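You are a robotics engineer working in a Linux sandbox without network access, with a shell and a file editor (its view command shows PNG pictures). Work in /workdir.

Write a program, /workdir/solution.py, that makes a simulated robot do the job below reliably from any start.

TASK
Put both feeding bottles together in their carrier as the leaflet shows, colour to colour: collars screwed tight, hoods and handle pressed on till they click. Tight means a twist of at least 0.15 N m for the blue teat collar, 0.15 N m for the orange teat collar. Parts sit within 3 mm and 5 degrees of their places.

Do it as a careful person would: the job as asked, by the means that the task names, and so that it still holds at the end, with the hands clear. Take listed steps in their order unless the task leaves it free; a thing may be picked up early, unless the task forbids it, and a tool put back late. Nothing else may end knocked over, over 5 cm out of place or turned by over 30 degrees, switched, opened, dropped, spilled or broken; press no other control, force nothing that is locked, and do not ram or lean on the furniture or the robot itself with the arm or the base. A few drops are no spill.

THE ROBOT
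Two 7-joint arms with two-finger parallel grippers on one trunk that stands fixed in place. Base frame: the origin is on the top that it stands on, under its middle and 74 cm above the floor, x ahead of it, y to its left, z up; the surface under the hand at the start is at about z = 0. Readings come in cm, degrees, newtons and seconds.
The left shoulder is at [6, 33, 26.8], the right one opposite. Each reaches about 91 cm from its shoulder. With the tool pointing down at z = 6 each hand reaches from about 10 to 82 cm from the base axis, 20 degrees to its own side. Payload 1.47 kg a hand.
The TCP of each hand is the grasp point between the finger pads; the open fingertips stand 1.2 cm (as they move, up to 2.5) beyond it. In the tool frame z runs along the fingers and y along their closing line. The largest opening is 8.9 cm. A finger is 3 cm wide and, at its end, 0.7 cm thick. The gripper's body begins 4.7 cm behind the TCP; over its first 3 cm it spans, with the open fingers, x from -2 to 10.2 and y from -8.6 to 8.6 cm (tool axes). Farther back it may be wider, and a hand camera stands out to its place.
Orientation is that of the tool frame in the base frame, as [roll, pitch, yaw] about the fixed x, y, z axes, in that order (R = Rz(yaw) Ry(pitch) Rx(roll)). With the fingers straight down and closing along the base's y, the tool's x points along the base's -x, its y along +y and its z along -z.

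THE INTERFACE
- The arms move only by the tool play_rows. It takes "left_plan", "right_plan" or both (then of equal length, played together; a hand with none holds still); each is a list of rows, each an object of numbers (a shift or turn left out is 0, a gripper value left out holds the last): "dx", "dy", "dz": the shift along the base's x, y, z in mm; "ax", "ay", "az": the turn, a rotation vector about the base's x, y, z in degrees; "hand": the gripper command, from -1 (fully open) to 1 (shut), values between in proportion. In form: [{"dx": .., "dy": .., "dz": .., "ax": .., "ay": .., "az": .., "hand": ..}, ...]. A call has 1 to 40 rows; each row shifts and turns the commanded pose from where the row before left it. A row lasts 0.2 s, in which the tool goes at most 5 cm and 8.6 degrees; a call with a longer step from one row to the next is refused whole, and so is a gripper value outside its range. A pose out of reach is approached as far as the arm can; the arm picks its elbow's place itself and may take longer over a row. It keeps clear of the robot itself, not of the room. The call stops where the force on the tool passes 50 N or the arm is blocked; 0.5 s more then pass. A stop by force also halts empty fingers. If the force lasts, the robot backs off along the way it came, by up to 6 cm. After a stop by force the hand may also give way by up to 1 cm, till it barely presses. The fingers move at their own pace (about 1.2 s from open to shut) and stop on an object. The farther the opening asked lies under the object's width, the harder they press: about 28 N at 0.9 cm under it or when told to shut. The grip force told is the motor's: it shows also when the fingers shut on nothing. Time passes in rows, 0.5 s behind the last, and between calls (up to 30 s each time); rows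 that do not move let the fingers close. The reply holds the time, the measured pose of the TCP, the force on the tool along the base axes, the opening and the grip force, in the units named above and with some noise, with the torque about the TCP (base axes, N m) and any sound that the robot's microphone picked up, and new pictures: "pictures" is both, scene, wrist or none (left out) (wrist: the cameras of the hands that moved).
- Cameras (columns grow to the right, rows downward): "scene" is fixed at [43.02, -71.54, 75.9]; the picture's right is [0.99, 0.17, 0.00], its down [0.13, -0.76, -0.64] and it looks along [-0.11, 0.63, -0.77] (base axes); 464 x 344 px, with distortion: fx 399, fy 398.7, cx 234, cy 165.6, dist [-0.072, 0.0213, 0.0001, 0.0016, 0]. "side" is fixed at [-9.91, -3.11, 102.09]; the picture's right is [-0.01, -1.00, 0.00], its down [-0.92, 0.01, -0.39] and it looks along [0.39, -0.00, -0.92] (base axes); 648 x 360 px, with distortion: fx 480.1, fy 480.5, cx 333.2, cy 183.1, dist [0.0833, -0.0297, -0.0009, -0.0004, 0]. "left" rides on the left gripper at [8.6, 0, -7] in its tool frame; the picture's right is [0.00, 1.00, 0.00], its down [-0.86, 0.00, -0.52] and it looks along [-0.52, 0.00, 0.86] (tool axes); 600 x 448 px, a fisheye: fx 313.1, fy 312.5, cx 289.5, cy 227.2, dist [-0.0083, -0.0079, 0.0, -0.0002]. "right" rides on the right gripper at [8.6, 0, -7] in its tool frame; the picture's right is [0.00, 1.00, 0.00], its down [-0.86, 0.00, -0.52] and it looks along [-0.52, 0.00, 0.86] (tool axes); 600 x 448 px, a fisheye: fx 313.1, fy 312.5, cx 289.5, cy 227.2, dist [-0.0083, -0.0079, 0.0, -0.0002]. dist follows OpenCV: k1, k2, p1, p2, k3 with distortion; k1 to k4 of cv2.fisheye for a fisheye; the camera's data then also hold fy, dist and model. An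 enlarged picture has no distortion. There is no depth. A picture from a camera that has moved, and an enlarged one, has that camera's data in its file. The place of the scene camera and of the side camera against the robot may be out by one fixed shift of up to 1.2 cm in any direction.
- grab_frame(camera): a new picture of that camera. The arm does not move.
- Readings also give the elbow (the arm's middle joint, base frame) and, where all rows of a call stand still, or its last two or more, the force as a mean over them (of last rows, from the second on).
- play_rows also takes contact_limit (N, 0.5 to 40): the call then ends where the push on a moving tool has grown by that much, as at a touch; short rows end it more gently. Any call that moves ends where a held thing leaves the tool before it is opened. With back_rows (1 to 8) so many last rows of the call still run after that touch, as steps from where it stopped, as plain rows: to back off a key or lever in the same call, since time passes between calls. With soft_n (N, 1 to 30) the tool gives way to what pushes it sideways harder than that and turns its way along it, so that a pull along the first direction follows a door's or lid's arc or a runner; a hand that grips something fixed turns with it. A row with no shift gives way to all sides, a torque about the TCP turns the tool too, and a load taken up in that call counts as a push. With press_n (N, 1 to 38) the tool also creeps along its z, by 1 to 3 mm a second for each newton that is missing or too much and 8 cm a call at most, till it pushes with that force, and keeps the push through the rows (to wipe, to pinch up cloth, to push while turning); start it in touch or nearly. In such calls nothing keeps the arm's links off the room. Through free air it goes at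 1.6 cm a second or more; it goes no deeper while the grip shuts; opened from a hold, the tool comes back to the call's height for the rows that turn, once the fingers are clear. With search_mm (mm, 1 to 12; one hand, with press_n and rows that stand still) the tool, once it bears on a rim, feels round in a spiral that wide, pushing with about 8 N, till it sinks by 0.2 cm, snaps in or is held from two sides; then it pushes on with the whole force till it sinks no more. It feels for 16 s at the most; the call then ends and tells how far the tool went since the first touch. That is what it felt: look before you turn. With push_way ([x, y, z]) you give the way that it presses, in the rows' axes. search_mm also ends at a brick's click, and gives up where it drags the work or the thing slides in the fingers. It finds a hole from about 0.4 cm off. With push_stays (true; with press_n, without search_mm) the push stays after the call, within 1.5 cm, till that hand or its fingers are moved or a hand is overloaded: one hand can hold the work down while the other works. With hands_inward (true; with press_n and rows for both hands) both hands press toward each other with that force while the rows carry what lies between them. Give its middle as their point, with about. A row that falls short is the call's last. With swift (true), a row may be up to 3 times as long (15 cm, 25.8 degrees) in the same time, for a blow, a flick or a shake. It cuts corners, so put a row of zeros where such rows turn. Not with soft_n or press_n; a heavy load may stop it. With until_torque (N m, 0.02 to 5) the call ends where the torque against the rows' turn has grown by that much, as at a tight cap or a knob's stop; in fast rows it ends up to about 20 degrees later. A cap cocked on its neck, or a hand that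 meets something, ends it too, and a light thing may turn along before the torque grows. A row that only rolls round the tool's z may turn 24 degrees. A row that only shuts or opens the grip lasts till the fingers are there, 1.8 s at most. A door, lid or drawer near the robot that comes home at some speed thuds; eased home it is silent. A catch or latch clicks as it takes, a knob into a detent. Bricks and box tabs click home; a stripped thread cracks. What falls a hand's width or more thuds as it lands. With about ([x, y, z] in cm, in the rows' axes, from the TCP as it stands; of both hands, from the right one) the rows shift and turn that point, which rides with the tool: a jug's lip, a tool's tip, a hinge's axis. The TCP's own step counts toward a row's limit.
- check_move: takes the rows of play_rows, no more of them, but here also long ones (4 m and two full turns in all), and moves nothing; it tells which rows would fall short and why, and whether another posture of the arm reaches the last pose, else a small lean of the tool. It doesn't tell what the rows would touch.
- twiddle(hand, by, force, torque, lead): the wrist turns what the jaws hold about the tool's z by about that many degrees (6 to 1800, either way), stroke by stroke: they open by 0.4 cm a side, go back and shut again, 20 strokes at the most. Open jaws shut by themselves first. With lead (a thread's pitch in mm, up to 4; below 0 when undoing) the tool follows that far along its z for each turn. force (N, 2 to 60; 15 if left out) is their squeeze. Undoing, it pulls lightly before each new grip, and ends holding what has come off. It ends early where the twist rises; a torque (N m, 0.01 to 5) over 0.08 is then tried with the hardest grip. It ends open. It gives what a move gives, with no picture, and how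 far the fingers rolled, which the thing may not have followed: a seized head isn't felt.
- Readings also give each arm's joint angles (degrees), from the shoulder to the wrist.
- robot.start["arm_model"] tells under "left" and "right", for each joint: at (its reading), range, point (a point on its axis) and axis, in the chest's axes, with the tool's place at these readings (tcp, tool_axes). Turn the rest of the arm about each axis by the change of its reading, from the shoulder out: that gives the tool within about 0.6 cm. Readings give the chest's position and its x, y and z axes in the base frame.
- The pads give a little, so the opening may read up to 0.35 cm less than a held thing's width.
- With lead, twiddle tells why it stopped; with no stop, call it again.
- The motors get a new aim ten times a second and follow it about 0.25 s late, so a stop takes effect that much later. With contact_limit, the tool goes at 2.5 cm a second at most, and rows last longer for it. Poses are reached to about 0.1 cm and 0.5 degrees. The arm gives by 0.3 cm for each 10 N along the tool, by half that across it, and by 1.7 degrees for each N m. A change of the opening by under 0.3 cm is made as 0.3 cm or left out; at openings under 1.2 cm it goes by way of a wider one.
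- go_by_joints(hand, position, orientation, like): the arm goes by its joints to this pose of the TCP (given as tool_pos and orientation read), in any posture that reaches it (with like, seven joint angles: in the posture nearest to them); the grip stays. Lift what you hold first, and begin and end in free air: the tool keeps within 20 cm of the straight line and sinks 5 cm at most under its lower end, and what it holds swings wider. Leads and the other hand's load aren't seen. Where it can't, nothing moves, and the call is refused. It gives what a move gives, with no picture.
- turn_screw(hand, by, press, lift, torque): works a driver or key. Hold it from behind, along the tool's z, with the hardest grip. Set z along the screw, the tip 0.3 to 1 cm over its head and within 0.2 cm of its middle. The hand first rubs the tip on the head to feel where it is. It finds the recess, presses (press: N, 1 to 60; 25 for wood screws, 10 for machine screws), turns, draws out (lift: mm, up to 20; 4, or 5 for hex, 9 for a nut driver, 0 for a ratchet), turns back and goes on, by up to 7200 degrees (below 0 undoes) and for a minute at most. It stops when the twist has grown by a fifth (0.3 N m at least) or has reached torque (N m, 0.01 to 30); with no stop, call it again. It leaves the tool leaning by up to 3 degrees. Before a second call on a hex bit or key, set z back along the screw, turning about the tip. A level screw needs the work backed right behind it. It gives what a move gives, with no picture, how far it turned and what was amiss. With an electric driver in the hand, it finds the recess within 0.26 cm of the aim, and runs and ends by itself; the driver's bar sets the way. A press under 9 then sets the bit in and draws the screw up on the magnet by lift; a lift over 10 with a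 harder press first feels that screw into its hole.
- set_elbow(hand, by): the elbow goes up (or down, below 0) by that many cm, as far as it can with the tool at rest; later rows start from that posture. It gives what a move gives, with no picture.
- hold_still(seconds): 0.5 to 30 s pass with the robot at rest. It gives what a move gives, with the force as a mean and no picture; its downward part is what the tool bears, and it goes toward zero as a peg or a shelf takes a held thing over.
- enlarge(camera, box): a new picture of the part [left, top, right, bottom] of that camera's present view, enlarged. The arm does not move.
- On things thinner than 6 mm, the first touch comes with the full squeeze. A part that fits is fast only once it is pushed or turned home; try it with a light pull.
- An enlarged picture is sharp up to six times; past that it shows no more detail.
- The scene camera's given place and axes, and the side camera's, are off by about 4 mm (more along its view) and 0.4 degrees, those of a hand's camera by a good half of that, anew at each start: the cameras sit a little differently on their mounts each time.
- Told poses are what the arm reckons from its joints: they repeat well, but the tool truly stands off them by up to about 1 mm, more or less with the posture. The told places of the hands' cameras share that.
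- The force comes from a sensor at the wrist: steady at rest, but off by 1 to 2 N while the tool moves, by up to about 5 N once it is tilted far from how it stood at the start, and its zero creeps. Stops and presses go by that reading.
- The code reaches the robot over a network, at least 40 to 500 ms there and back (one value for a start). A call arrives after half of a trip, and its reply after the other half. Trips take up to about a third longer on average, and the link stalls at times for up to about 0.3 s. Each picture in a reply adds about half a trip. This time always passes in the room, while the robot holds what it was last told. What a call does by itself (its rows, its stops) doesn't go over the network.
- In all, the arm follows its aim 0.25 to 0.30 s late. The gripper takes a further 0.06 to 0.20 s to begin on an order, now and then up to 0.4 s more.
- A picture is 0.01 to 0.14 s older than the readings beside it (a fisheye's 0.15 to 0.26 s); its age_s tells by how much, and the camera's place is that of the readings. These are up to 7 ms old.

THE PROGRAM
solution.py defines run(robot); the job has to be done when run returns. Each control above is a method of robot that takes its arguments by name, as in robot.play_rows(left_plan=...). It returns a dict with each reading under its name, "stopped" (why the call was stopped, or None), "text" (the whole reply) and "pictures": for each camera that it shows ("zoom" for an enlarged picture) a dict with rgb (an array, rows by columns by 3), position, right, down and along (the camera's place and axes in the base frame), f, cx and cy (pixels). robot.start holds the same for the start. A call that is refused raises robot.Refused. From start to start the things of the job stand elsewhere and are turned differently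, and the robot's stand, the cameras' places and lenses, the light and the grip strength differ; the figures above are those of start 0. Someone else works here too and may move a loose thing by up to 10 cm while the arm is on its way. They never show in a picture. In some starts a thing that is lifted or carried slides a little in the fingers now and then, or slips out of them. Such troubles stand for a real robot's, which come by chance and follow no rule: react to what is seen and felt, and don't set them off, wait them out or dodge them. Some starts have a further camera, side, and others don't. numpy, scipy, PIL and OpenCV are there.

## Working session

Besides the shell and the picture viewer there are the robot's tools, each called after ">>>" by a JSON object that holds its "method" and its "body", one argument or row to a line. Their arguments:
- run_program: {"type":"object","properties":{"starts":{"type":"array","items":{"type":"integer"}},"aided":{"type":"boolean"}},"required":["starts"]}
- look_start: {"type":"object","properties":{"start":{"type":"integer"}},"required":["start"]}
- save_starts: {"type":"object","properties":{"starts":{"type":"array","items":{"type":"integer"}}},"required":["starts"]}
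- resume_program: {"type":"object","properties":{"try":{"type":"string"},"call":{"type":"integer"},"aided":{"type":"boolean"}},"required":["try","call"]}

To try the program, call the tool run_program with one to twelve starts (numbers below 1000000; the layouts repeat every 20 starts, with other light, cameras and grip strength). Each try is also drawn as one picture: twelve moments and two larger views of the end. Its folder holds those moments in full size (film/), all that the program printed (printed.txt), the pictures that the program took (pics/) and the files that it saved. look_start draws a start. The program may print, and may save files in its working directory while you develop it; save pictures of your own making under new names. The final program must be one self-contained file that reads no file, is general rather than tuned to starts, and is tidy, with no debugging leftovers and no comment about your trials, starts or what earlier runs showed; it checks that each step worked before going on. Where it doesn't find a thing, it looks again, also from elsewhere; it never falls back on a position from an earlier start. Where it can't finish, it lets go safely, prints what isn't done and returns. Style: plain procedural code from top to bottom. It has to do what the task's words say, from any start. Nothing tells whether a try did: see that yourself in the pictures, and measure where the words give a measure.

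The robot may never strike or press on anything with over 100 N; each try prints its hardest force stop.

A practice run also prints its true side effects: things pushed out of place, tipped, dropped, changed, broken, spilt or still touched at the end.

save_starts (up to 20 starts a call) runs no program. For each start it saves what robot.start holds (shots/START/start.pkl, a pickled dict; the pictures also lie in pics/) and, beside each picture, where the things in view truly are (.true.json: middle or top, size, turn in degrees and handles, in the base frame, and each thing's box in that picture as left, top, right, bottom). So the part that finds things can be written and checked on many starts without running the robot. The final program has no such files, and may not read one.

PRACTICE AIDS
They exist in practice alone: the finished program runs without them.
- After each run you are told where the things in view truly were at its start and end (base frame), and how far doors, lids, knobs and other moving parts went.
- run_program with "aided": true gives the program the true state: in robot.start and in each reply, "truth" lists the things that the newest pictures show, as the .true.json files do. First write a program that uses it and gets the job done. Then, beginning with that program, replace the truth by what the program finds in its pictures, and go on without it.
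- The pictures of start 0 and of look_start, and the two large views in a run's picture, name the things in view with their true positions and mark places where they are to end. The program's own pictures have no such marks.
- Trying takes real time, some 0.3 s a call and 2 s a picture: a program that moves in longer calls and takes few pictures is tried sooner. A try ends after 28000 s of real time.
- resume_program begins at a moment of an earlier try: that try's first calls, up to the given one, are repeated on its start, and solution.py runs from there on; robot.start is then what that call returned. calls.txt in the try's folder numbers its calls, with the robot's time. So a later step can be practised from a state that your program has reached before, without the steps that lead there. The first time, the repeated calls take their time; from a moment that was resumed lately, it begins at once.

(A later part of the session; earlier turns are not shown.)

View /workdir/tmp/m.png

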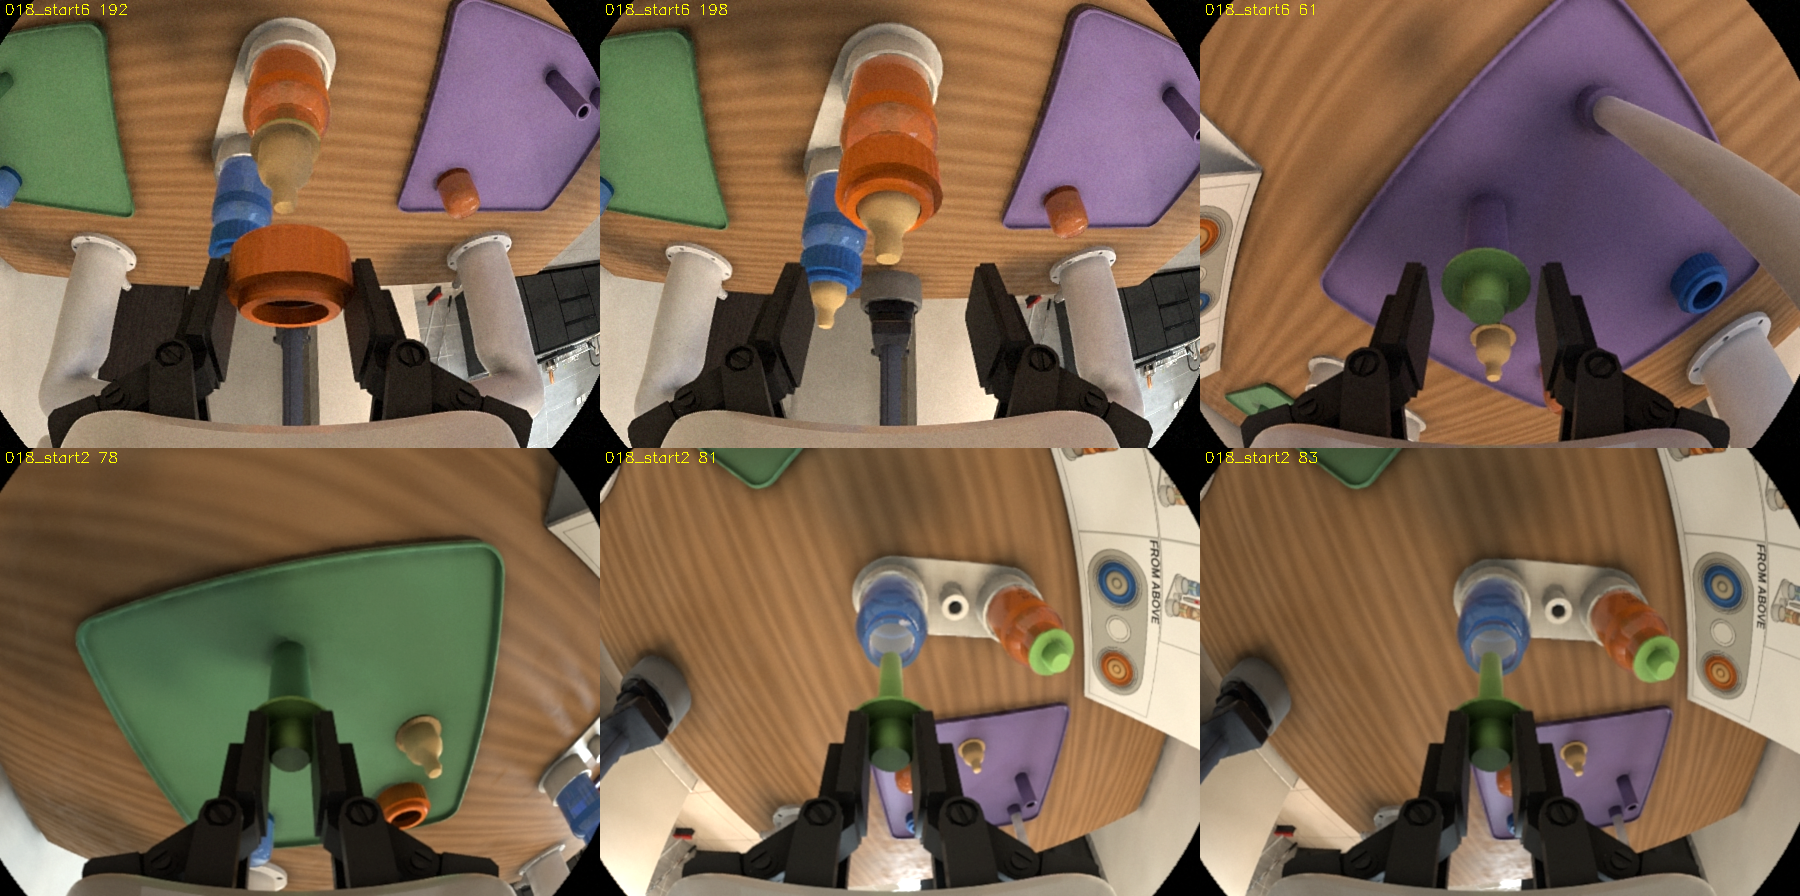

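```bash
cd /workdir; wc -l src/*.py dev/*.py dev/*.sh; cat src/a_head.py src/b_see.py
```

```text
    64 src/a_head.py
   326 src/b_see.py
   129 src/c_spot.py
   227 src/d_arm.py
   153 src/e_find.py
   431 src/f_work.py
    71 dev/base.py
    27 dev/kin.py
    20 dev/meas.py
    10 dev/mont.py
     6 dev/pm.py
    73 dev/probe.py
    68 dev/shapefit.py
    28 dev/summ.py
    13 dev/t1.py
    26 dev/t2.py
    10 dev/t3.py
    30 dev/t4.py
    35 dev/t5.py
    33 dev/t6.py
    29 dev/t7.py
     9 dev/t8.py
    17 dev/t9.py
    64 dev/vis.py
    37 dev/zfit.py
     2 dev/mk.sh
     3 dev/sec.sh
  1941 total
"""Assemble two feeding bottles in their carrier, in the order of the leaflet.

Lengths are in cm and angles in degrees. A pose is a pair (position, rotation matrix) in the base
frame; a part's pose has its origin in the middle of its foot and its z along its axis. A hand's
azimuth is the side that its camera is on, and its lean the tilt about its closing line.
"""
from types import SimpleNamespace

import cv2
import numpy as np
from scipy.spatial.transform import Rotation

UP = np.array([0.0, 0.0, 1.0])
EYE = np.eye(3)
HOME = (np.zeros(3), EYE)
SIDES = {"left": 1, "right": -1}
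OTHER = {"left": "right", "right": "left"}
FULL_OPENING = 8.88

# Outlines (radius, height) of the round parts, going up on the outside and down on the inside.
# A third number marks a corner that shows as a line in a picture.
OUTLINES = {
    "bottle": [(0, 0), (2.27, 0), (2.58, 0.4), (2.58, 6.75), (2.62, 6.76), (2.62, 7.87), (2.55, 7.9), (2.3, 8.65),
               (1.83, 9.15), (1.83, 10.6, 1), (1.5, 10.6, 1), (1.5, 9.2), (0, 9.2)],
    "vent": [(0, 0), (0.45, 0), (0.6, 0.3), (0.6, 5.2), (1.07, 5.2), (1.44, 5.7), (1.44, 6.2), (1.8, 6.2, 1),
             (1.8, 6.4, 1), (0.9, 6.4), (0.9, 7.5), (0.7, 7.8, 1), (0, 7.8)],
    "teat": [(0, 1.7), (1.0, 1.7), (1.0, 0, 1), (1.8, 0, 1), (1.8, 0.3, 1), (1.35, 0.3), (1.35, 1.7), (1.12, 2.22),
             (0.66, 2.73), (0.52, 3.2), (0.59, 3.7), (0.45, 4.05), (0, 4.1)],
    "collar": [(1.41, 1.9), (1.9, 1.9), (1.9, 0, 1), (2.38, 0, 1), (2.38, 1.8, 1), (1.95, 1.8), (1.95, 2.25),
               (1.8, 2.4), (1.41, 2.4, 1), (1.41, 1.9)],
    "hood": [(0, 0), (2.26, 0), (2.26, 2.9), (2.05, 4.1), (1.4, 4.62), (0, 4.7)],
    "handle": [(0, 0), (0.45, 0), (0.6, 0.3), (0.6, 1.6), (0.8, 1.6), (0.8, 15.6), (1.7, 16.4, 1), (1.7, 17.8, 1),
               (1.3, 18.2, 1), (0, 18.2)],
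    "socket": [(3.1, 0.5), (3.1, 3.4, 1), (2.85, 3.4), (2.65, 3.2, 1), (2.65, 0.5)],
    "boss": [(1.2, 0.5), (1.2, 3.0, 1), (0.8, 3.0), (0.6, 2.82, 1), (0.6, 0.5)],
    "sleeve": [(0, 0), (1.05, 0), (1.05, 5.5), (0, 5.5)],
    "stand": [(0, 0), (1.2, 0), (1.2, 1.8), (0, 1.8)],
}
SOCKET_OFFSET = 5.6
PLATE_RADIUS = 3.79
PLATE_TOP = 0.45
TRAY_TOP = 0.4

# Parts that stand in a holder on their tray: the holder, and the height of their foot in it.
HOLDERS = {"vent": ("sleeve", 0.7), "handle": ("stand", 0.6)}
# The angle between a part's axis and the vertical when it lies on its side.
LYING = {"bottle": 90, "vent": 79, "teat": 109, "collar": 90, "hood": 90, "handle": 86}
# The height of a part's foot in the finished set.
SEATS = {"bottle": 0.5, "vent": 4.9, "teat": 11.3, "collar": 9.9, "hood": 11.7, "handle": 0.5}
# How a part is taken: the height of the grip on its axis, its width there, how far the fingers
# reach below that height, and how much they squeeze.
GRIPS = {"bottle": (7.0, 5.2, 1.4, 0.9), "vent": (7.2, 1.8, 0.6, 0.9), "teat": (1.1, 2.64, 0.6, 0.5),
         "collar": (1.0, 4.75, 0.6, 0.9), "hood": (2.4, 4.5, 0.9, 0.45), "handle": (17.2, 3.4, 0.7, 0.9)}
# For a part's foot on its way in: the top of what it goes over or into, the height at which it
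# first comes to rest, and the height under which it counts as entered.
ENTRIES = {"bottle": (3.4, 0.5, 1.0), "vent": (11.1, 4.9, 5.3), "teat": (12.7, 11.3, 11.7),
           "collar": (15.4, 10.5, 11.1), "hood": (15.4, 11.7, 12.35), "handle": (3.0, 0.5, 2.0)}
TIGHT_TORQUE = 0.4
# The robot's own mast and arm bases, as posts (x, y, top, radius).
ROBOT_POSTS = [(2, 0, 14, 6.5), (-2, 0, 90, 4), (6, 33, 32, 5.5), (6, -33, 32, 5.5)]


class Unfinished(Exception):
    """A step could not be done."""


# ---------------------------------------------------------------- geometry

def unit(v):
    return v / (np.linalg.norm(v, axis=-1, keepdims=True) + 1e-12)


def wrap(degrees):
    return (degrees + 180) % 360 - 180


def heading(v):
    return np.degrees(np.arctan2(v[..., 1], v[..., 0]))


def turn(axis, degrees):
    return Rotation.from_rotvec(unit(np.asarray(axis, float)) * degrees, degrees=True).as_matrix()


def frame_along(axis):
    """The least rotation that takes the vertical to this axis."""
    swing = np.cross(UP, axis)
    return turn(swing if swing.any() else EYE[0], np.degrees(np.arctan2(np.linalg.norm(swing), axis[2])))


def lean_of(pose):
    return float(np.degrees(np.arccos(np.clip(pose[1][2, 2], -1, 1))))


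def upright(x, y, z):
    return np.array([x, y, z], float), EYE


def compose(a, b):
    return a[0] + a[1] @ b[0], a[1] @ b[1]


def inverse(a):
    return -a[1].T @ a[0], a[1].T


def on_axis(pose, height):
    return pose[0] + pose[1][:, 2] * height


def make_shape(outline):
    corners = np.array([c[:2] for c in outline], float)
    radius, height = corners.max(axis=0)
    solid = np.zeros((int(height * 50) + 3, int(radius * 50) + 8), np.uint8)
    cv2.fillPoly(solid, [np.round(corners * 50 + (0, 1)).astype(np.int32)], 1)
    return {"corners": corners, "sharp": [len(c) > 2 for c in outline], "radius": radius, "height": height,
            "solid": cv2.erode(solid, np.ones((3, 3), np.uint8)) > 0}


SHAPES = {name: make_shape(outline) for name, outline in OUTLINES.items()}


def model_of(kind):
    """The bodies that a thing is made of, as (kind, pose in the thing's frame)."""
    if kind != "carrier":
        return [(kind, HOME)]
    return [("plate", HOME), ("boss", HOME)] + [("socket", upright(s * SOCKET_OFFSET, 0, 0)) for s in (-1, 1)]


def bodies_at(model, pose):
    return [(kind, compose(pose, place)) for kind, place in model]


def finger_reach(width):
    """How far the fingertips stand beyond the TCP at this opening."""
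    return float(np.sqrt(5.5 ** 2 - ((width - 1.8) / 2) ** 2) - 3.0)


# ---------------------------------------------------------------- pictures

def project(view, points):
    local = (points - view["eye"]) @ view["axes"]
    across = np.hypot(local[..., 0], local[..., 1]) + 1e-9
    angle = np.arctan2(across, local[..., 2])
    k, a2 = view["dist"], angle ** 2
    scale = angle * (1 + a2 * (k[0] + a2 * (k[1] + a2 * (k[2] + a2 * k[3])))) / across
    return local[..., :2] * scale[..., None] * view["focal"] + view["centre"]


def rays_through(view, pixels):
    flat = (pixels - view["centre"]) / view["focal"]
    bent = np.linalg.norm(flat, axis=-1, keepdims=True)
    angle = bent / (1 + view["dist"][0] * bent ** 2 + view["dist"][1] * bent ** 4)
    return np.concatenate([unit(flat) * np.sin(angle), np.cos(angle)], axis=-1) @ view["axes"].T


def sample(image, pixels):
    """Bilinear values of an image at these pixels; zero outside of it."""
    flat = pixels.reshape(-1, 2).astype(np.float32)
    grid = np.pad(flat, ((0, -len(flat) % 512), (0, 0))).reshape(-1, 512, 2)
    values = cv2.remap(image, grid, None, cv2.INTER_LINEAR) if len(flat) else np.zeros((0,) + image.shape[2:])
    return values.reshape((-1,) + image.shape[2:])[:len(flat)].reshape(pixels.shape[:-1] + image.shape[2:])


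def table_colour(rgb):
    """The median colour of the wooden top, against which all other colours are judged."""
    pixels = cv2.GaussianBlur(rgb.astype(np.float32), (0, 0), 1.0).reshape(-1, 3) + 4
    red, blue = np.log(pixels[:, 0] / pixels[:, 1]), np.log(pixels[:, 2] / pixels[:, 1])
    wood = (red > 0.18) & (red < 0.65) & (blue < -0.2) & (blue > -0.8) & (red - blue > 0.55) & (pixels[:, 0] > 35)
    return np.median(pixels[wood] if wood.any() else pixels, axis=0)


def colour_masks(relative):
    soft = cv2.GaussianBlur(relative, (0, 0), 0.9)
    u, v = np.log(soft[..., 0] / soft[..., 1]), np.log(soft[..., 2] / soft[..., 1])
    masks = {
        "white": np.hypot(u + 0.23, v - 0.31) < 0.13,
        "green": (u < -0.38) & (v < -0.07),
        "tan": (u > -0.24) & (u < -0.045) & (np.abs(v) < 0.14),
        "orange": u > 0.1,
        "blue": (v > 0.4) & (u < -0.3) & (v - u > 0.85),
        "tray": (np.hypot(u + 0.63, v - 0.05) < 0.11) | (np.hypot(u + 0.12, v - 0.7) < 0.12),
        "wood": (np.abs(u) < 0.08) & (np.abs(v) < 0.16),
    }
    return {name: (mask & (soft.max(axis=2) > 0.3)).astype(np.float32) for name, mask in masks.items()}


def make_view(picture, reference, mount, tool, width):
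    """A hand camera's picture with its corrected place, colour masks and edge maps."""
    axes = np.array([picture["right"], picture["down"], picture["along"]], float).T
    relative = ((picture["rgb"].astype(np.float32) + 4) / reference).astype(np.float32)
    mix = np.array([[0.35, 0.4, 0.25], [1.2, -1.2, 0], [0, -0.7, 0.7]], np.float32)
    tones = cv2.GaussianBlur(relative @ mix.T, (0, 0), 0.6)
    gx, gy = (cv2.Sobel(tones, -1, *d, scale=0.125) for d in ((1, 0), (0, 1)))
    xx, yy, xy = (cv2.GaussianBlur((a * b).sum(axis=2), (0, 0), 1.0) for a, b in ((gx, gx), (gy, gy), (gx, gy)))
    eye, axes = compose((np.array(picture["position"], float), axes), mount)
    return {"eye": eye, "axes": axes, "dist": picture["dist"],
            "focal": np.array([picture["f"], picture["fy"]]), "centre": np.array([picture["cx"], picture["cy"]]),
            "tones": tones, "grain": np.dstack([xx - yy, 2 * xy]) / (xx + yy + np.float32(0.004))[..., None],
            "masks": colour_masks(relative), "tool": tool, "width": width}


def lathe_edges(kind, pose, eye):
    """Points and tangents of the outline and the sharp corners that a round body turns to the eye."""
    shape = SHAPES[kind]
    corners = shape["corners"]
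    local = pose[1].T @ (eye - pose[0])
    distance, bearing = np.hypot(local[0], local[1]) + 1e-6, np.arctan2(local[1], local[0])
    spacing = max(0.12, np.linalg.norm(local - UP * shape["height"] / 2) / 110)
    runs = np.diff(corners, axis=0)
    normals = unit(np.c_[runs[:, 1], -runs[:, 0]])
    offsets = normals[:, 1] * (local[2] - corners[:-1, 1]) - normals[:, 0] * corners[:-1, 0]
    radii, heights, angles, slopes = [], [], [], []
    for i, run in enumerate(runs):
        if normals[i, 0] * distance > abs(offsets[i]):
            count = int(np.linalg.norm(run) / spacing)
            along = corners[i] + run * (np.arange(count)[:, None] + 0.5) / max(count, 1)
            for side in (-1, 1):
                radii.append(along[:, 0])
                heights.append(along[:, 1])
                angles.append(np.full(count, side * np.arccos(-offsets[i] / (normals[i, 0] * distance))))
                slopes.append(np.tile([run[0], 0, run[1]], (count, 1)))
        if i and runs[i - 1, 0] * run[1] > runs[i - 1, 1] * run[0]:
            around = np.arange(0, 2 * np.pi, spacing / corners[i, 0])
            before, after = (normals[j, 0] * distance * np.cos(around) + offsets[j] > 0 for j in (i - 1, i))
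            around = around[(before | after) if shape["sharp"][i] else (before != after)]
            radii.append(np.full(len(around), corners[i, 0]))
            heights.append(np.full(len(around), corners[i, 1]))
            angles.append(around)
            slopes.append(np.tile([0, 1, 0], (len(around), 1)))
    radii, heights, angles, slopes = (np.concatenate(a) for a in (radii, heights, angles, slopes))
    c, s = np.cos(angles + bearing), np.sin(angles + bearing)
    tangents = np.c_[slopes[:, 0] * c - slopes[:, 1] * s, slopes[:, 0] * s + slopes[:, 1] * c, slopes[:, 2]]
    return pose[0] + np.c_[radii * c, radii * s, heights] @ pose[1].T, unit(tangents) @ pose[1].T


def plate_edges(pose, eye):
    """Points and tangents of the outline of the carrier's foot plate."""
    around = np.linspace(0, 2 * np.pi, 80, endpoint=False) + 0.04
    along = np.linspace(-SOCKET_OFFSET, SOCKET_OFFSET, 36)
    outward = np.r_[np.c_[np.cos(around), np.sin(around)], [(0, 1)] * 36, [(0, -1)] * 36]
    spine = np.r_[np.sign(np.cos(around)) * SOCKET_OFFSET, along, along]
    flat = outward * PLATE_RADIUS + np.c_[spine, 0 * spine]
    facing = np.sum(outward * ((pose[1].T @ (eye - pose[0]))[:2] - flat), axis=1) > 0
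    points = np.c_[flat, np.where(facing, 0, PLATE_TOP)]
    return pose[0] + points @ pose[1].T, np.c_[-outward[:, 1], outward[:, 0], 0 * spine] @ pose[1].T


def in_sight(view, points, bodies):
    """Which points lie in the picture and behind neither these bodies nor the camera's own gripper."""
    pixels = project(view, points)
    seen = np.all((pixels > 5) & (pixels < np.array(view["tones"].shape[1::-1]) - 6), axis=1)
    seen &= np.linalg.norm((pixels - view["centre"]) / view["focal"], axis=1) < 1.0
    rays = unit(view["eye"] - points)
    for kind, pose in bodies:
        shape = SHAPES[kind]
        size = np.hypot(shape["radius"], shape["height"] / 2)
        start, way = (points - pose[0]) @ pose[1], rays @ pose[1]
        nearest = np.sum((UP * shape["height"] / 2 - start) * way, axis=1)
        near = np.linalg.norm(start + way * nearest[:, None] - UP * shape["height"] / 2, axis=1) < size
        steps = nearest[near, None] + np.arange(-size, size, 0.13)
        path = start[near, None] + way[near, None] * steps[..., None]
        row = np.clip(np.round(path[..., 2] * 50 + 1).astype(int), 0, shape["solid"].shape[0] - 1)
        column = np.clip(np.round(np.hypot(path[..., 0], path[..., 1]) * 50).astype(int), 0, shape["solid"].shape[1] - 1)
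        seen[near] &= ~np.any(shape["solid"][row, column] & (steps > 0.1), axis=1)
    tool = view["tool"]
    eye, local = tool[1].T @ (view["eye"] - tool[0]), (points - tool[0]) @ tool[1]
    half, reach = view["width"] / 2, finger_reach(view["width"])
    for x in (1.6, 0.8, 0.0, -0.8, -1.6):
        share = (eye[0] - x) / np.maximum(eye[0] - local[:, 0], 1e-6)
        y, z = np.abs(eye[1] + share * (local[:, 1] - eye[1])), eye[2] + share * (local[:, 2] - eye[2])
        finger = (y > half - 0.03) & (y < half + 1.4) & (z < reach + 0.1)
        links = (z < reach - 3.8) & (y > half - 1.5)
        seen &= ~((share < 1) & (finger | links | (z < -3.6)))
    return seen


def model_edges(view, model, pose, others):
    """The edge points of a model that the camera can see, with their tangents."""
    bodies = bodies_at(model, pose)
    edges = [lathe_edges(k, p, view["eye"]) if k in SHAPES else plate_edges(p, view["eye"]) for k, p in bodies]
    points, tangents = (np.concatenate(a) for a in zip(*edges))
    seen = in_sight(view, points, [body for body in bodies + list(others) if body[0] in SHAPES])
    return points[seen], tangents[seen]


def pixel_normals(view, points, tangents):
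    pixels = project(view, points)
    along = unit(project(view, points + 0.01 * tangents) - pixels)
    return pixels, np.c_[-along[:, 1], along[:, 0]]


def measure_edges(view, points, tangents, reach):
    """For each model point: the pixels to the picture's edge along its normal, whether there is one,
    and how that distance changes as the point moves."""
    pixels, normals = pixel_normals(view, points, tangents)
    steps = np.arange(-reach - 1, reach + 1.01, 0.5)
    line = pixels[:, None] + normals[:, None] * steps[:, None]
    along = np.c_[normals[:, 1], -normals[:, 0]][:, None]
    tones = sum(sample(view["tones"], line + along * s) for s in (-1.2, 0, 1.2)) / 3
    slope = np.linalg.norm(tones[:, 2:] - tones[:, :-2], axis=2)
    before, middle, after = slope[:, :-2], slope[:, 1:-1], slope[:, 2:]
    peaks = (middle >= before) & (middle > after) & (middle > 0.035)
    worth = peaks * middle / (middle + 0.15) * np.exp(-(steps[2:-2] / reach) ** 2)
    best = np.arange(len(points)), worth.argmax(axis=1)
    bend = np.minimum(before[best] - 2 * middle[best] + after[best], -1e-6)
    gaps = steps[2:-2][best[1]] + 0.25 * np.clip((before[best] - after[best]) / bend, -1, 1)
    gains = np.stack([np.sum((project(view, points + 0.01 * d) - pixels) * normals, axis=1) * 100 for d in EYE], axis=1)
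    return gaps, worth[best] > 0, gains


def motion_rows(points, gains, pivot, basis):
    """How the edge distances change with a shift along, and a turn (radians) about, the basis's axes."""
    return np.c_[gains @ basis, np.cross(points - pivot, gains) @ basis]


def moved(pose, step, pivot, basis):
    spin = Rotation.from_rotvec(basis @ step[3:]).as_matrix()
    return pivot + spin @ (pose[0] - pivot) + basis @ step[:3], spin @ pose[1]


def robust_step(rows, gaps, found, spread, so_far, scale):
    """A least squares step that discounts stray edges and is held toward where the fit began."""
    step = np.zeros(len(spread))
    for _ in range(5):
        weighted = rows.T * (found / (1 + ((gaps - rows @ step) / scale) ** 2))
        step = np.linalg.solve(weighted @ rows + np.diag(spread ** -2.0), weighted @ gaps - so_far / spread ** 2)
    return step


def fit_pose(view, model, pose, spread, others=(), basis=EYE, pivot=None, reaches=(4, 3, 2, 2)):
    """Draw a pose onto the picture's edges. spread tells how free its three shifts and turns are.
    Returns the pose and the share of its edge points that lie on an edge."""
    spread = np.maximum(np.r_[spread[:3], np.radians(spread[3:])], 1e-5)
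    pivot = pose[0] if pivot is None else pivot
    total, support = np.zeros(6), 0.0
    for reach in reaches:
        points, tangents = model_edges(view, model, pose, others)
        if len(points) < 15:
            return pose, 0.0
        gaps, found, gains = measure_edges(view, points, tangents, reach)
        rows = motion_rows(points, gains, pivot, basis)
        step = robust_step(rows, gaps, found, spread, total, reach / 3)
        support = float(np.mean(found & (np.abs(gaps - rows @ step) < 1.0)))
        pose, pivot, total = moved(pose, step, pivot, basis), pivot + basis @ step[:3], total + step
    return pose, support


def slide_onto_edges(view, model, pose, shifts, others=()):
    """The pose under that one of the shifts which lays its outline best along the picture's edges."""
    points, tangents = model_edges(view, model, pose, others)
    if len(points) < 15:
        return pose, 0.0
    pick = slice(None, None, len(points) // 120 + 1)
    normals = pixel_normals(view, points[pick], tangents[pick])[1]
    doubled = np.c_[normals[:, 0] ** 2 - normals[:, 1] ** 2, 2 * normals[:, 0] * normals[:, 1]]
    scores = np.sum(sample(view["grain"], project(view, points[pick] + shifts[:, None])) * doubled, axis=2).mean(axis=1)
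    return (pose[0] + shifts[scores.argmax()], pose[1]), float(scores.max())


def shift_grid(reach, spacing, first=EYE[0], second=EYE[1]):
    steps = np.arange(-reach, reach + 1e-6, spacing)
    return (steps[:, None, None] * first + steps[None, :, None] * second).reshape(-1, 3)



def fit_mount(views, carrier):
    """How a hand's camera truly sits on its mount, from several views of the carrier.
    Returns that correction, the carrier's pose and the least share of edges that agree in a view."""
    model, mount, total = model_of("carrier"), HOME, np.zeros(9)
    spread = np.r_[[0.3] * 3, [0.006] * 3, 2, 2, 0.2]
    for _ in range(3):
        rows, gaps, found = [], [], []
        for view in views:
            eye, axes = compose((view["eye"], view["axes"]), mount)
            view = dict(view, eye=eye, axes=axes)
            alone = slide_onto_edges(view, model, carrier, shift_grid(1.2, 0.08))[0]
            alone = fit_pose(view, model, alone, [0.5, 0.5, 0.5, 1, 1, 3])[0]
            points, tangents = model_edges(view, model, alone, [])
            gap, hit, gains = measure_edges(view, points, tangents, 2)
            shared = carrier[0] + (points - alone[0]) @ alone[1] @ carrier[1].T
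            rows.append(np.c_[-motion_rows(points, gains, eye, axes),
                              motion_rows(points, gains, carrier[0], EYE)[:, [0, 1, 5]]])
            gaps.append(gap + np.sum(gains * (points - shared), axis=1))
            found.append(hit)
        step = robust_step(np.vstack(rows), np.concatenate(gaps), np.concatenate(found), spread, total, 0.8)
        mount = compose(mount, (step[:3], Rotation.from_rotvec(step[3:6]).as_matrix()))
        carrier, total = moved(carrier, np.r_[step[6:8], 0, 0, 0, step[8]], carrier[0], EYE), total + step
    agree = [np.sum(f & (np.abs(g - r @ step) < 1.2)) / max(len(f), 100) for r, g, f in zip(rows, gaps, found)]
    return mount, carrier, min(agree)
```

```bash
cd /workdir; cat src/c_spot.py src/d_arm.py
```

```text
# ---------------------------------------------------------------- spotting things anywhere in a picture

def discs_of(kind):
    """Discs (x, z, radius) that together fill a thing's outline."""
    if kind == "carrier":
        return np.array([(x * SOCKET_OFFSET, 0.3, PLATE_RADIUS) for x in (-1, -0.35, 0.35, 1)]
                        + [(x * SOCKET_OFFSET, 3.4, 3.1) for x in (-1, 1)])
    shape = SHAPES[kind]
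    filled = shape["solid"] * np.arange(shape["solid"].shape[1]) / 50
    bands = np.array_split(np.arange(len(filled)), 8)
    return np.array([(0, band.mean() / 50, filled[band].max()) for band in bands])


def middle_of(kind, pose):
    return on_axis(pose, 0 if kind == "carrier" else SHAPES[kind]["height"] / 2)


def stances_of(kind, fallen):
    """The ways a thing can rest, as (rotation, height of its origin over the floor, price of that guess)."""
    if kind == "carrier":
        return [(turn(UP, yaw), 0.0, 0.0) for yaw in range(0, 180, 12)]
    stances = [(EYE, HOLDERS[kind][1] - TRAY_TOP if kind in HOLDERS else 0.0, 0.0)]
    if fallen:
        corners = SHAPES[kind]["corners"]
        for tilt, step in [(LYING[kind], 15)] + [(180, 360)] * (kind != "handle"):
            lowest = np.min(corners @ (-np.sin(np.radians(tilt)), np.cos(np.radians(tilt))))
            stances += [(turn(UP, yaw) @ turn(EYE[1], tilt), -lowest, 0.05) for yaw in range(0, 360, step)]
    return stances


def colour_shares(view, kind, mask, origins, frame, margin=0.7):
    """For guesses of a thing's place: the share of the mask inside its outline, and that just outside."""
    discs = discs_of(kind)
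    centres = origins[:, None] + np.c_[discs[:, 0], 0 * discs[:, 0], discs[:, 1]] @ frame.T
    around = np.radians(np.arange(0, 360, 30))
    ring = np.c_[np.cos(around), np.sin(around), 0 * around]
    inside = centres[:, :, None] + 0.8 * discs[:, 2, None, None] * (ring[::2] @ frame.T)
    sight = unit(centres.mean(axis=1) - view["eye"])
    across = unit(np.cross(sight, view["axes"][:, 1]))
    outward = ring[:, :1] * across[:, None] + ring[:, 1:2] * np.cross(sight, across)[:, None]
    radial = unit(outward - (outward @ frame[:, 2])[..., None] * frame[:, 2])
    rims = centres[:, None] + discs[:, 2, None] * radial[:, :, None]
    farthest = np.sum(unit(rims - view["eye"]) * outward[:, :, None], axis=3).argmax(axis=2)
    outside = np.take_along_axis(rims, farthest[..., None, None], axis=2)[:, :, 0] + margin * outward
    weights = discs[:, 2] / discs[:, 2].sum()
    return sample(mask, project(view, inside)).mean(axis=2) @ weights, sample(mask, project(view, outside)).mean(axis=1)


def floor_under(view, kind, pose):
    """The height of what a thing rests on: a tray or the table, by the colour around it."""
    tray, wood = (colour_shares(view, kind, view["masks"][name], pose[0][None], pose[1])[1][0]
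                  for name in ("tray", "wood"))
    return TRAY_TOP if tray > wood and kind != "carrier" else 0.0


def holder_of(kind, pose):
    """The holder that a part stands in, as a list of bodies."""
    in_holder = kind in HOLDERS and lean_of(pose) < 10 and pose[0][2] < 1.2
    return [(HOLDERS[kind][0], upright(*pose[0][:2], TRAY_TOP))] if in_holder else []


def settle_on_edges(view, kind, pose, reach, others=()):
    """The pose of a resting thing, found within this reach of a guess, and how well its edges agree."""
    model = model_of(kind)
    pose = slide_onto_edges(view, model, pose, shift_grid(reach, 0.1), list(others) + holder_of(kind, pose))[0]
    free_turn = 8 * (kind == "carrier" or 20 < lean_of(pose) < 160)
    return fit_pose(view, model, pose, [0.5, 0.5, 0, 0, 0, free_turn], list(others) + holder_of(kind, pose),
                    pivot=middle_of(kind, pose), reaches=(6, 4, 3, 2, 2) if free_turn else (3, 2, 2))


def likeness(view, kind, colour, pose, support):
    """How much a picture looks like this thing at this pose: about 1 at best."""
    masks = view["masks"]
    inside, outside = (s[0] for s in colour_shares(view, kind, masks[colour], pose[0][None], pose[1]))
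    ground = colour_shares(view, kind, np.maximum(masks["tray"], masks["wood"]), pose[0][None], pose[1], 1.2)[1][0]
    score = 0.55 * (inside - outside) + 0.45 * support - max(0.0, 0.5 - ground)
    middle = middle_of(kind, pose)
    core = sample(masks[colour], project(view, middle + shift_grid(0.3, 0.3))).mean()
    if kind == "collar":
        return score - 0.25 * core * (abs(unit(middle - view["eye"]) @ pose[1][:, 2]) > 0.88)
    return score - 0.25 * (1 - core) * (kind == "hood")


def spot(view, kind, colour, fallen, others=()):
    """The likeliest places of a thing in a picture, as (likeness, pose), the best first."""
    mask = view["masks"][colour]
    stride = int(np.clip((1.1 if kind == "carrier" else 0.55) * view["focal"][0] / view["eye"][2], 3, 16))
    rays = rays_through(view, np.argwhere(mask[::stride, ::stride] > 0)[:, ::-1] * float(stride))
    rays = rays[rays[:, 2] < -0.35]
    discs = discs_of(kind)
    fattest = discs[discs[:, 2].argmax()] * (0, 1, 0)
    guesses = []
    for frame, height, price in stances_of(kind, fallen):
        offset = frame[:, 2] * fattest[1]
        level = height + offset[2] + TRAY_TOP * (kind != "carrier")
        origins = view["eye"] + rays * ((level - view["eye"][2]) / rays[:, 2:]) - offset
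        origins = origins[(origins[:, 0] > -5) & (origins[:, 0] < 66) & (np.abs(origins[:, 1]) < 78)]
        if len(origins):
            inside, outside = colour_shares(view, kind, mask, origins, frame)
            scores = inside - outside - price
            guesses += [(scores[i], (origins[i], frame), height, price) for i in np.argsort(-scores)[:60]]
    found, tried = [], []
    for score, pose, height, price in sorted(guesses, key=lambda guess: -guess[0]):
        middle = on_axis(pose, fattest[1])
        if score < 0.25 or len(tried) > (16 if fallen else 5):
            break
        if any(np.linalg.norm(middle - m) < 2.5 and np.trace(pose[1].T @ f) > 2.7 for m, f in tried):
            continue
        tried.append((middle, pose[1]))
        ray = middle - view["eye"]
        pose = pose[0] + ray * (height + floor_under(view, kind, pose) - pose[0][2]) / ray[2], pose[1]
        pose, support = settle_on_edges(view, kind, pose, 1.0, others)
        found.append((likeness(view, kind, colour, pose, support) - price, pose))
    return sorted(found, key=lambda item: -item[0])


def room_limits(views):
    """Posts that fence in the clear table: the leaning leaflet ahead, and whatever is at the sides."""
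    xs, ys = np.arange(8.0, 76), np.arange(-90.0, 91)
    ground = np.stack(np.meshgrid(xs, ys, [0.0], indexing="ij"), axis=-1)[:, :, 0]
    clear = np.max([sample(view["masks"][name], project(view, ground)) for view in views for name in ("wood", "tray")], 0)
    clear = cv2.morphologyEx((clear > 0.5).astype(np.uint8), cv2.MORPH_OPEN, np.ones((3, 3), np.uint8)) > 0
    ahead = [(max(xs[row].max(), 42), y) for y, row in zip(ys[::3], clear.T[::3]) if row.any() and abs(y) < 55]
    posts = [(x + 2 + depth, y, 2 + 1.4 * depth, 2) for x, y in ahead for depth in range(0, 19, 3)]
    for x, row in zip(xs[:44:4], clear[::4]):
        posts += [(x, max(ys[row].max(initial=0), 60) + 4, 60, 3), (x, min(ys[row].min(initial=0), -60) - 4, 60, 3)]
    return np.array(posts)


# ---------------------------------------------------------------- reach and clearance

def tool_frame(azimuth, lean):
    return Rotation.from_euler("xyz", [180, lean, azimuth], degrees=True).as_matrix()


def shoulder_of(job, hand):
    return np.array(job.start["arm_model"][hand]["point"][0]) + job.start["chest position"]


def arm_chain(job, hand, joints):
    """For each set of joint readings: the TCP, the tool's axes, and the joints' points and axes."""
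    model = job.start["arm_model"][hand]
    frames = np.tile(EYE, (len(joints), 1, 1))
    origins = np.tile(job.start["chest position"], (len(joints), 1))
    points, axes = [], []
    for point, axis, change in zip(np.array(model["point"]), unit(np.array(model["axis"])), (joints - model["at"]).T):
        points.append(origins + frames @ point)
        axes.append(frames @ axis)
        frames = frames @ Rotation.from_rotvec(np.outer(change, axis), degrees=True).as_matrix()
        origins = points[-1] - frames @ point
    return origins + frames @ model["tcp"], frames @ np.array(model["tool_axes"]).T, np.stack(points, 1), np.stack(axes, 1)


def solve_postures(job, hand, positions, frames):
    """For each tool pose: joint readings that reach it with the elbow up, and how awkward they are."""
    side, (low, high) = SIDES[hand], np.array(job.start["arm_model"][hand]["range"]).T
    bearing = heading(positions - 18 * frames[:, :, 2] - shoulder_of(job, hand))
    joints = np.tile([0.0, 0, 0, 130, 0, 60, 0], (len(positions), 1))
    joints[:, 0], joints[:, 6] = -side * bearing, side * wrap(heading(frames[:, :, 1]) + 90 - bearing)
    easy_low, easy_high = np.array([[-90, -55, -60, 40, -105, 22, -145], [110, 80, 60, 165, 105, 130, 145]])
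    for stage in range(45):
        tcp, axes, points, pins = arm_chain(job, hand, joints)
        miss = np.c_[positions - tcp, 20 * Rotation.from_matrix(frames @ axes.transpose(0, 2, 1)).as_rotvec()]
        gains = np.concatenate([np.cross(pins, tcp[:, None] - points), 20 * pins], axis=2)
        ease = np.radians(np.clip(joints, easy_low, easy_high) - joints) * (0.5 if stage < 35 else 0)
        rest = miss - np.einsum("nj,njk->nk", ease, gains)
        step = ease + (gains @ np.linalg.solve(gains.transpose(0, 2, 1) @ gains + np.eye(6), rest[..., None]))[..., 0]
        step *= np.minimum(1, 0.3 / (np.abs(step).max(axis=1, keepdims=True) + 1e-9))
        joints = np.clip(joints + np.degrees(step), low + 2, high - 2)
    strain = np.abs(np.clip(joints, easy_low, easy_high) - joints) / (20, 25, 25, 7, 25, 10, 12)
    return joints, np.sum(strain ** 2, axis=1) + 100 * (np.linalg.norm(miss, axis=1) > 0.15)


def gripper_balls(width):
    """Balls (x, y, z, radius) in the tool frame that fill the gripper with its camera and wrist."""
    half, reach = width / 2, finger_reach(width)
    finger = [(x, half + r, reach - back, r) for x in (-1.1, 0, 1.1) for back, r in ((0.45, 0.45), (1.6, 0.6), (3, 0.7))]
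    link = [(0, half + 1.3, reach - 4.6, 1.5), (0, half + 2.9, reach - 6.3, 1.3), (0, 5.4 + half / 2, reach - 7.7, 1.3)]
    body = [(0, 3.2, -7, 2.6), (0, 1.8, -9.5, 3.8), (0, 1.8, -13, 3.8)]
    middle = [(0, 0, -7, 2.6), (0, 0, -17, 4.2), (0, 0, -21, 4.6), (0, 0, -25, 5.2), (8.7, 0, -7.2, 1.7),
              (10, 0, -8.5, 1.7), (7, 0, -9.8, 1.3), (5, 0, -11, 1.3)]
    one_side = np.array(finger + link + body)
    return np.vstack([one_side, one_side * (1, -1, 1, 1), middle])


def part_balls(kind, pose):
    discs = discs_of(kind)
    return np.c_[pose[0] + np.c_[discs[:, 0], 0 * discs[:, 0], discs[:, 1]] @ pose[1].T, discs[:, 2]]


def balls_at(balls, positions, frames):
    centres = positions[:, None] + np.einsum("nij,bj->nbi", frames, balls[:, :3])
    return np.concatenate([centres, np.broadcast_to(balls[:, 3:], centres.shape[:2] + (1,))], axis=2)


def posts_under(balls):
    """Posts (x, y, top, radius) that stand on the table and hold these balls."""
    return np.c_[balls[:, :2], balls[:, 2] + balls[:, 3], balls[:, 3]]


def posts_of(kind, pose):
    if kind == "carrier":
        return part_balls(kind, pose)
    if lean_of(pose) < 10:
        return np.array([[*pose[0][:2], pose[0][2] + SHAPES[kind]["height"], SHAPES[kind]["radius"]]])
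    return posts_under(part_balls(kind, pose))


def obstacles(job, without=()):
    """Everything on the table as posts, save these things and what is held."""
    things = [t for t in job.things.values() if t.pose is not None and t.grip is None and t.name not in without]
    return np.vstack([job.fixtures] + [posts_of(t.kind, t.pose) for t in things])


def clearance(balls, posts):
    """For each set of balls, the least gap to the posts."""
    beside = np.linalg.norm(balls[:, :, None, :2] - posts[:, :2], axis=3) - posts[:, 3]
    above = balls[:, :, None, 2] - posts[:, 2]
    gaps = np.hypot(np.maximum(beside, 0), np.maximum(above, 0)) + np.minimum(np.maximum(beside, above), 0)
    return (gaps - balls[:, :, None, 3]).min(axis=(1, 2))


def pose_costs(job, hand, tools, width, posts):
    """How bad each of these tool poses is for the arm's joints and for its room, and the joint readings."""
    positions, frames = (np.array(a) for a in zip(*tools))
    joints, strain = solve_postures(job, hand, positions, frames)
    balls = balls_at(gripper_balls(width), positions, frames)
    over_table = np.where(balls[..., 3] > 1, balls[..., 2] - balls[..., 3] - 0.7, 9).min(axis=1)
    room = np.minimum(clearance(balls, posts), over_table)
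    return strain + 0.8 * np.maximum(2.5 - room, 0) ** 2 + 30 * (room < 0.3), joints


# ---------------------------------------------------------------- moving

def tool_pose(job, hand):
    return (np.array(job.reply[hand + "_tool_pos"]),
            Rotation.from_euler("xyz", job.reply[hand + "_orientation"], degrees=True).as_matrix())


def opening(job, hand):
    return job.reply[hand + "_grip_width"]


def held_by(job, hand):
    return next((t for t in job.things.values() if t.grip is not None and t.hand == hand), None)


def play(job, hand, rows, **options):
    """Play rows in as many calls as they need. Returns why they stopped early, or None."""
    for first in range(0, len(rows), 40):
        job.reply = job.robot.play_rows(**{hand + "_plan": rows[first:first + 40]}, **options)
        job.clicks += any(sound in str(job.reply.get("heard")) for sound in ("click", "snap"))
        if job.reply["stopped"]:
            return job.reply["stopped"]
    return None


def rows_along(poses):
    rows = []
    for before, after in zip(poses, poses[1:]):
        spin = Rotation.from_matrix(after[1] @ before[1].T).as_rotvec(degrees=True)
        rows.append(dict(zip(("dx", "dy", "dz", "ax", "ay", "az"), np.r_[10 * (after[0] - before[0]), spin].tolist())))
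    return rows


def straight_path(start, goal, pace):
    spin = Rotation.from_matrix(goal[1] @ start[1].T).as_rotvec(degrees=True)
    count = int(max(np.linalg.norm(goal[0] - start[0]) / pace, np.linalg.norm(spin) / 8)) + 1
    return [(start[0] + (goal[0] - start[0]) * s, Rotation.from_rotvec(spin * s, degrees=True).as_matrix() @ start[1])
            for s in np.linspace(0, 1, count + 1)]


def move(job, hand, goal, pace=3.5, **options):
    """Go straight to a pose, by pace cm a row. Returns why the hand stopped early, or None."""
    return play(job, hand, rows_along(straight_path(tool_pose(job, hand), goal, pace)) + [{}], **options)


def shifted(pose, shift):
    return pose[0] + shift, pose[1]


def arrived(job, hand, goal):
    now = tool_pose(job, hand)
    return np.linalg.norm(now[0] - goal[0]) < 0.5 and np.trace(now[1].T @ goal[1]) > 2.997


def grip_row(width):
    return {"hand": float(np.clip(1 - 2 * width / FULL_OPENING, -1, 1))}


def set_opening(job, hand, width):
    play(job, hand, [grip_row(width), {}])


def swing_path(job, hand, start, goal):
    """A path round the arm's shoulder on which the wrist never turns through its stop."""
    shoulder, ends = shoulder_of(job, hand), []
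    for pose, near in ((start, SIDES[hand] * job.reply[hand + "_joint angles"][6]), (goal, 0)):
        offset, (twist, lean, azimuth) = pose[0] - shoulder, Rotation.from_matrix(pose[1]).as_euler("xyz", degrees=True)
        roll = near + wrap(azimuth - heading(offset) - near)
        ends.append(np.array([np.hypot(*offset[:2]), heading(offset), pose[0][2], twist % 360, lean, roll]))
    change = ends[1] - ends[0]
    length = np.linalg.norm([change[0], np.radians(change[1]) * max(ends[0][0], ends[1][0]), change[2]])
    count = int(max(length / 4.5, np.linalg.norm([change[3], change[4], change[1] + change[5]]) / 8.2)) + 1
    return [(np.r_[shoulder[:2] + radius * turn(UP, bearing)[:2, 0], z],
             Rotation.from_euler("xyz", [twist, lean, bearing + roll], degrees=True).as_matrix())
            for radius, bearing, z, twist, lean, roll in np.linspace(ends[0], ends[1], count + 1)]


def safe_height(job, hand, path):
    """The height of the TCP at which the hand and its load pass well over all that stands near a path."""
    load = held_by(job, hand)
    balls = np.vstack([gripper_balls(opening(job, hand))] + ([part_balls(load.kind, load.grip)] if load else []))
    balls = balls_at(balls, np.array([p[0] * (1, 1, 0) for p in path]), np.array([p[1] for p in path])).reshape(-1, 4)
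    posts = obstacles(job)
    posts = posts[posts[:, 2] < 30]
    beside = np.linalg.norm(balls[:, None, :2] - posts[:, :2], axis=2) - posts[:, 3] - balls[:, 3:]
    return np.max(np.where(beside < 5, posts[:, 2], 1) + 2.5 + balls[:, 3:] - balls[:, 2:3])


def travel(job, hand, goal, width=None):
    """Go up, across and down to a pose. Returns whether the hand got there."""
    park(job, OTHER[hand])
    job.parked.discard(hand)
    return cross_over(job, hand, goal, width)


def cross_over(job, hand, goal, width=None):
    start = tool_pose(job, hand)
    height = safe_height(job, hand, swing_path(job, hand, start, goal))
    over_start, over_goal = (shifted(pose, UP * max(0, height - pose[0][2])) for pose in (start, goal))
    across = rows_along(swing_path(job, hand, over_start, over_goal))
    if width is not None:
        across[0].update(grip_row(width))
    rows = rows_along(straight_path(start, over_start, 3.5)) + across + rows_along(straight_path(over_goal, goal, 3.5))
    if play(job, hand, rows + [{}]):
        return False
    return arrived(job, hand, goal)


def park(job, hand):
    """Take a hand out of the other one's way."""
    if hand not in job.parked:
        cross_over(job, hand, (np.array([33, 46 * SIDES[hand], 32.0]), tool_frame(15 * SIDES[hand], 0)))
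        job.parked.add(hand)


def look(job, hand):
    """A view from a hand's camera, taken at rest."""
    play(job, hand, [{}], pictures="wrist")
    picture = job.reply["pictures"][hand]
    if hand not in job.table_colours:
        job.table_colours[hand] = table_colour(picture["rgb"])
    return make_view(picture, job.table_colours[hand], job.mounts[hand], tool_pose(job, hand), opening(job, hand))
```

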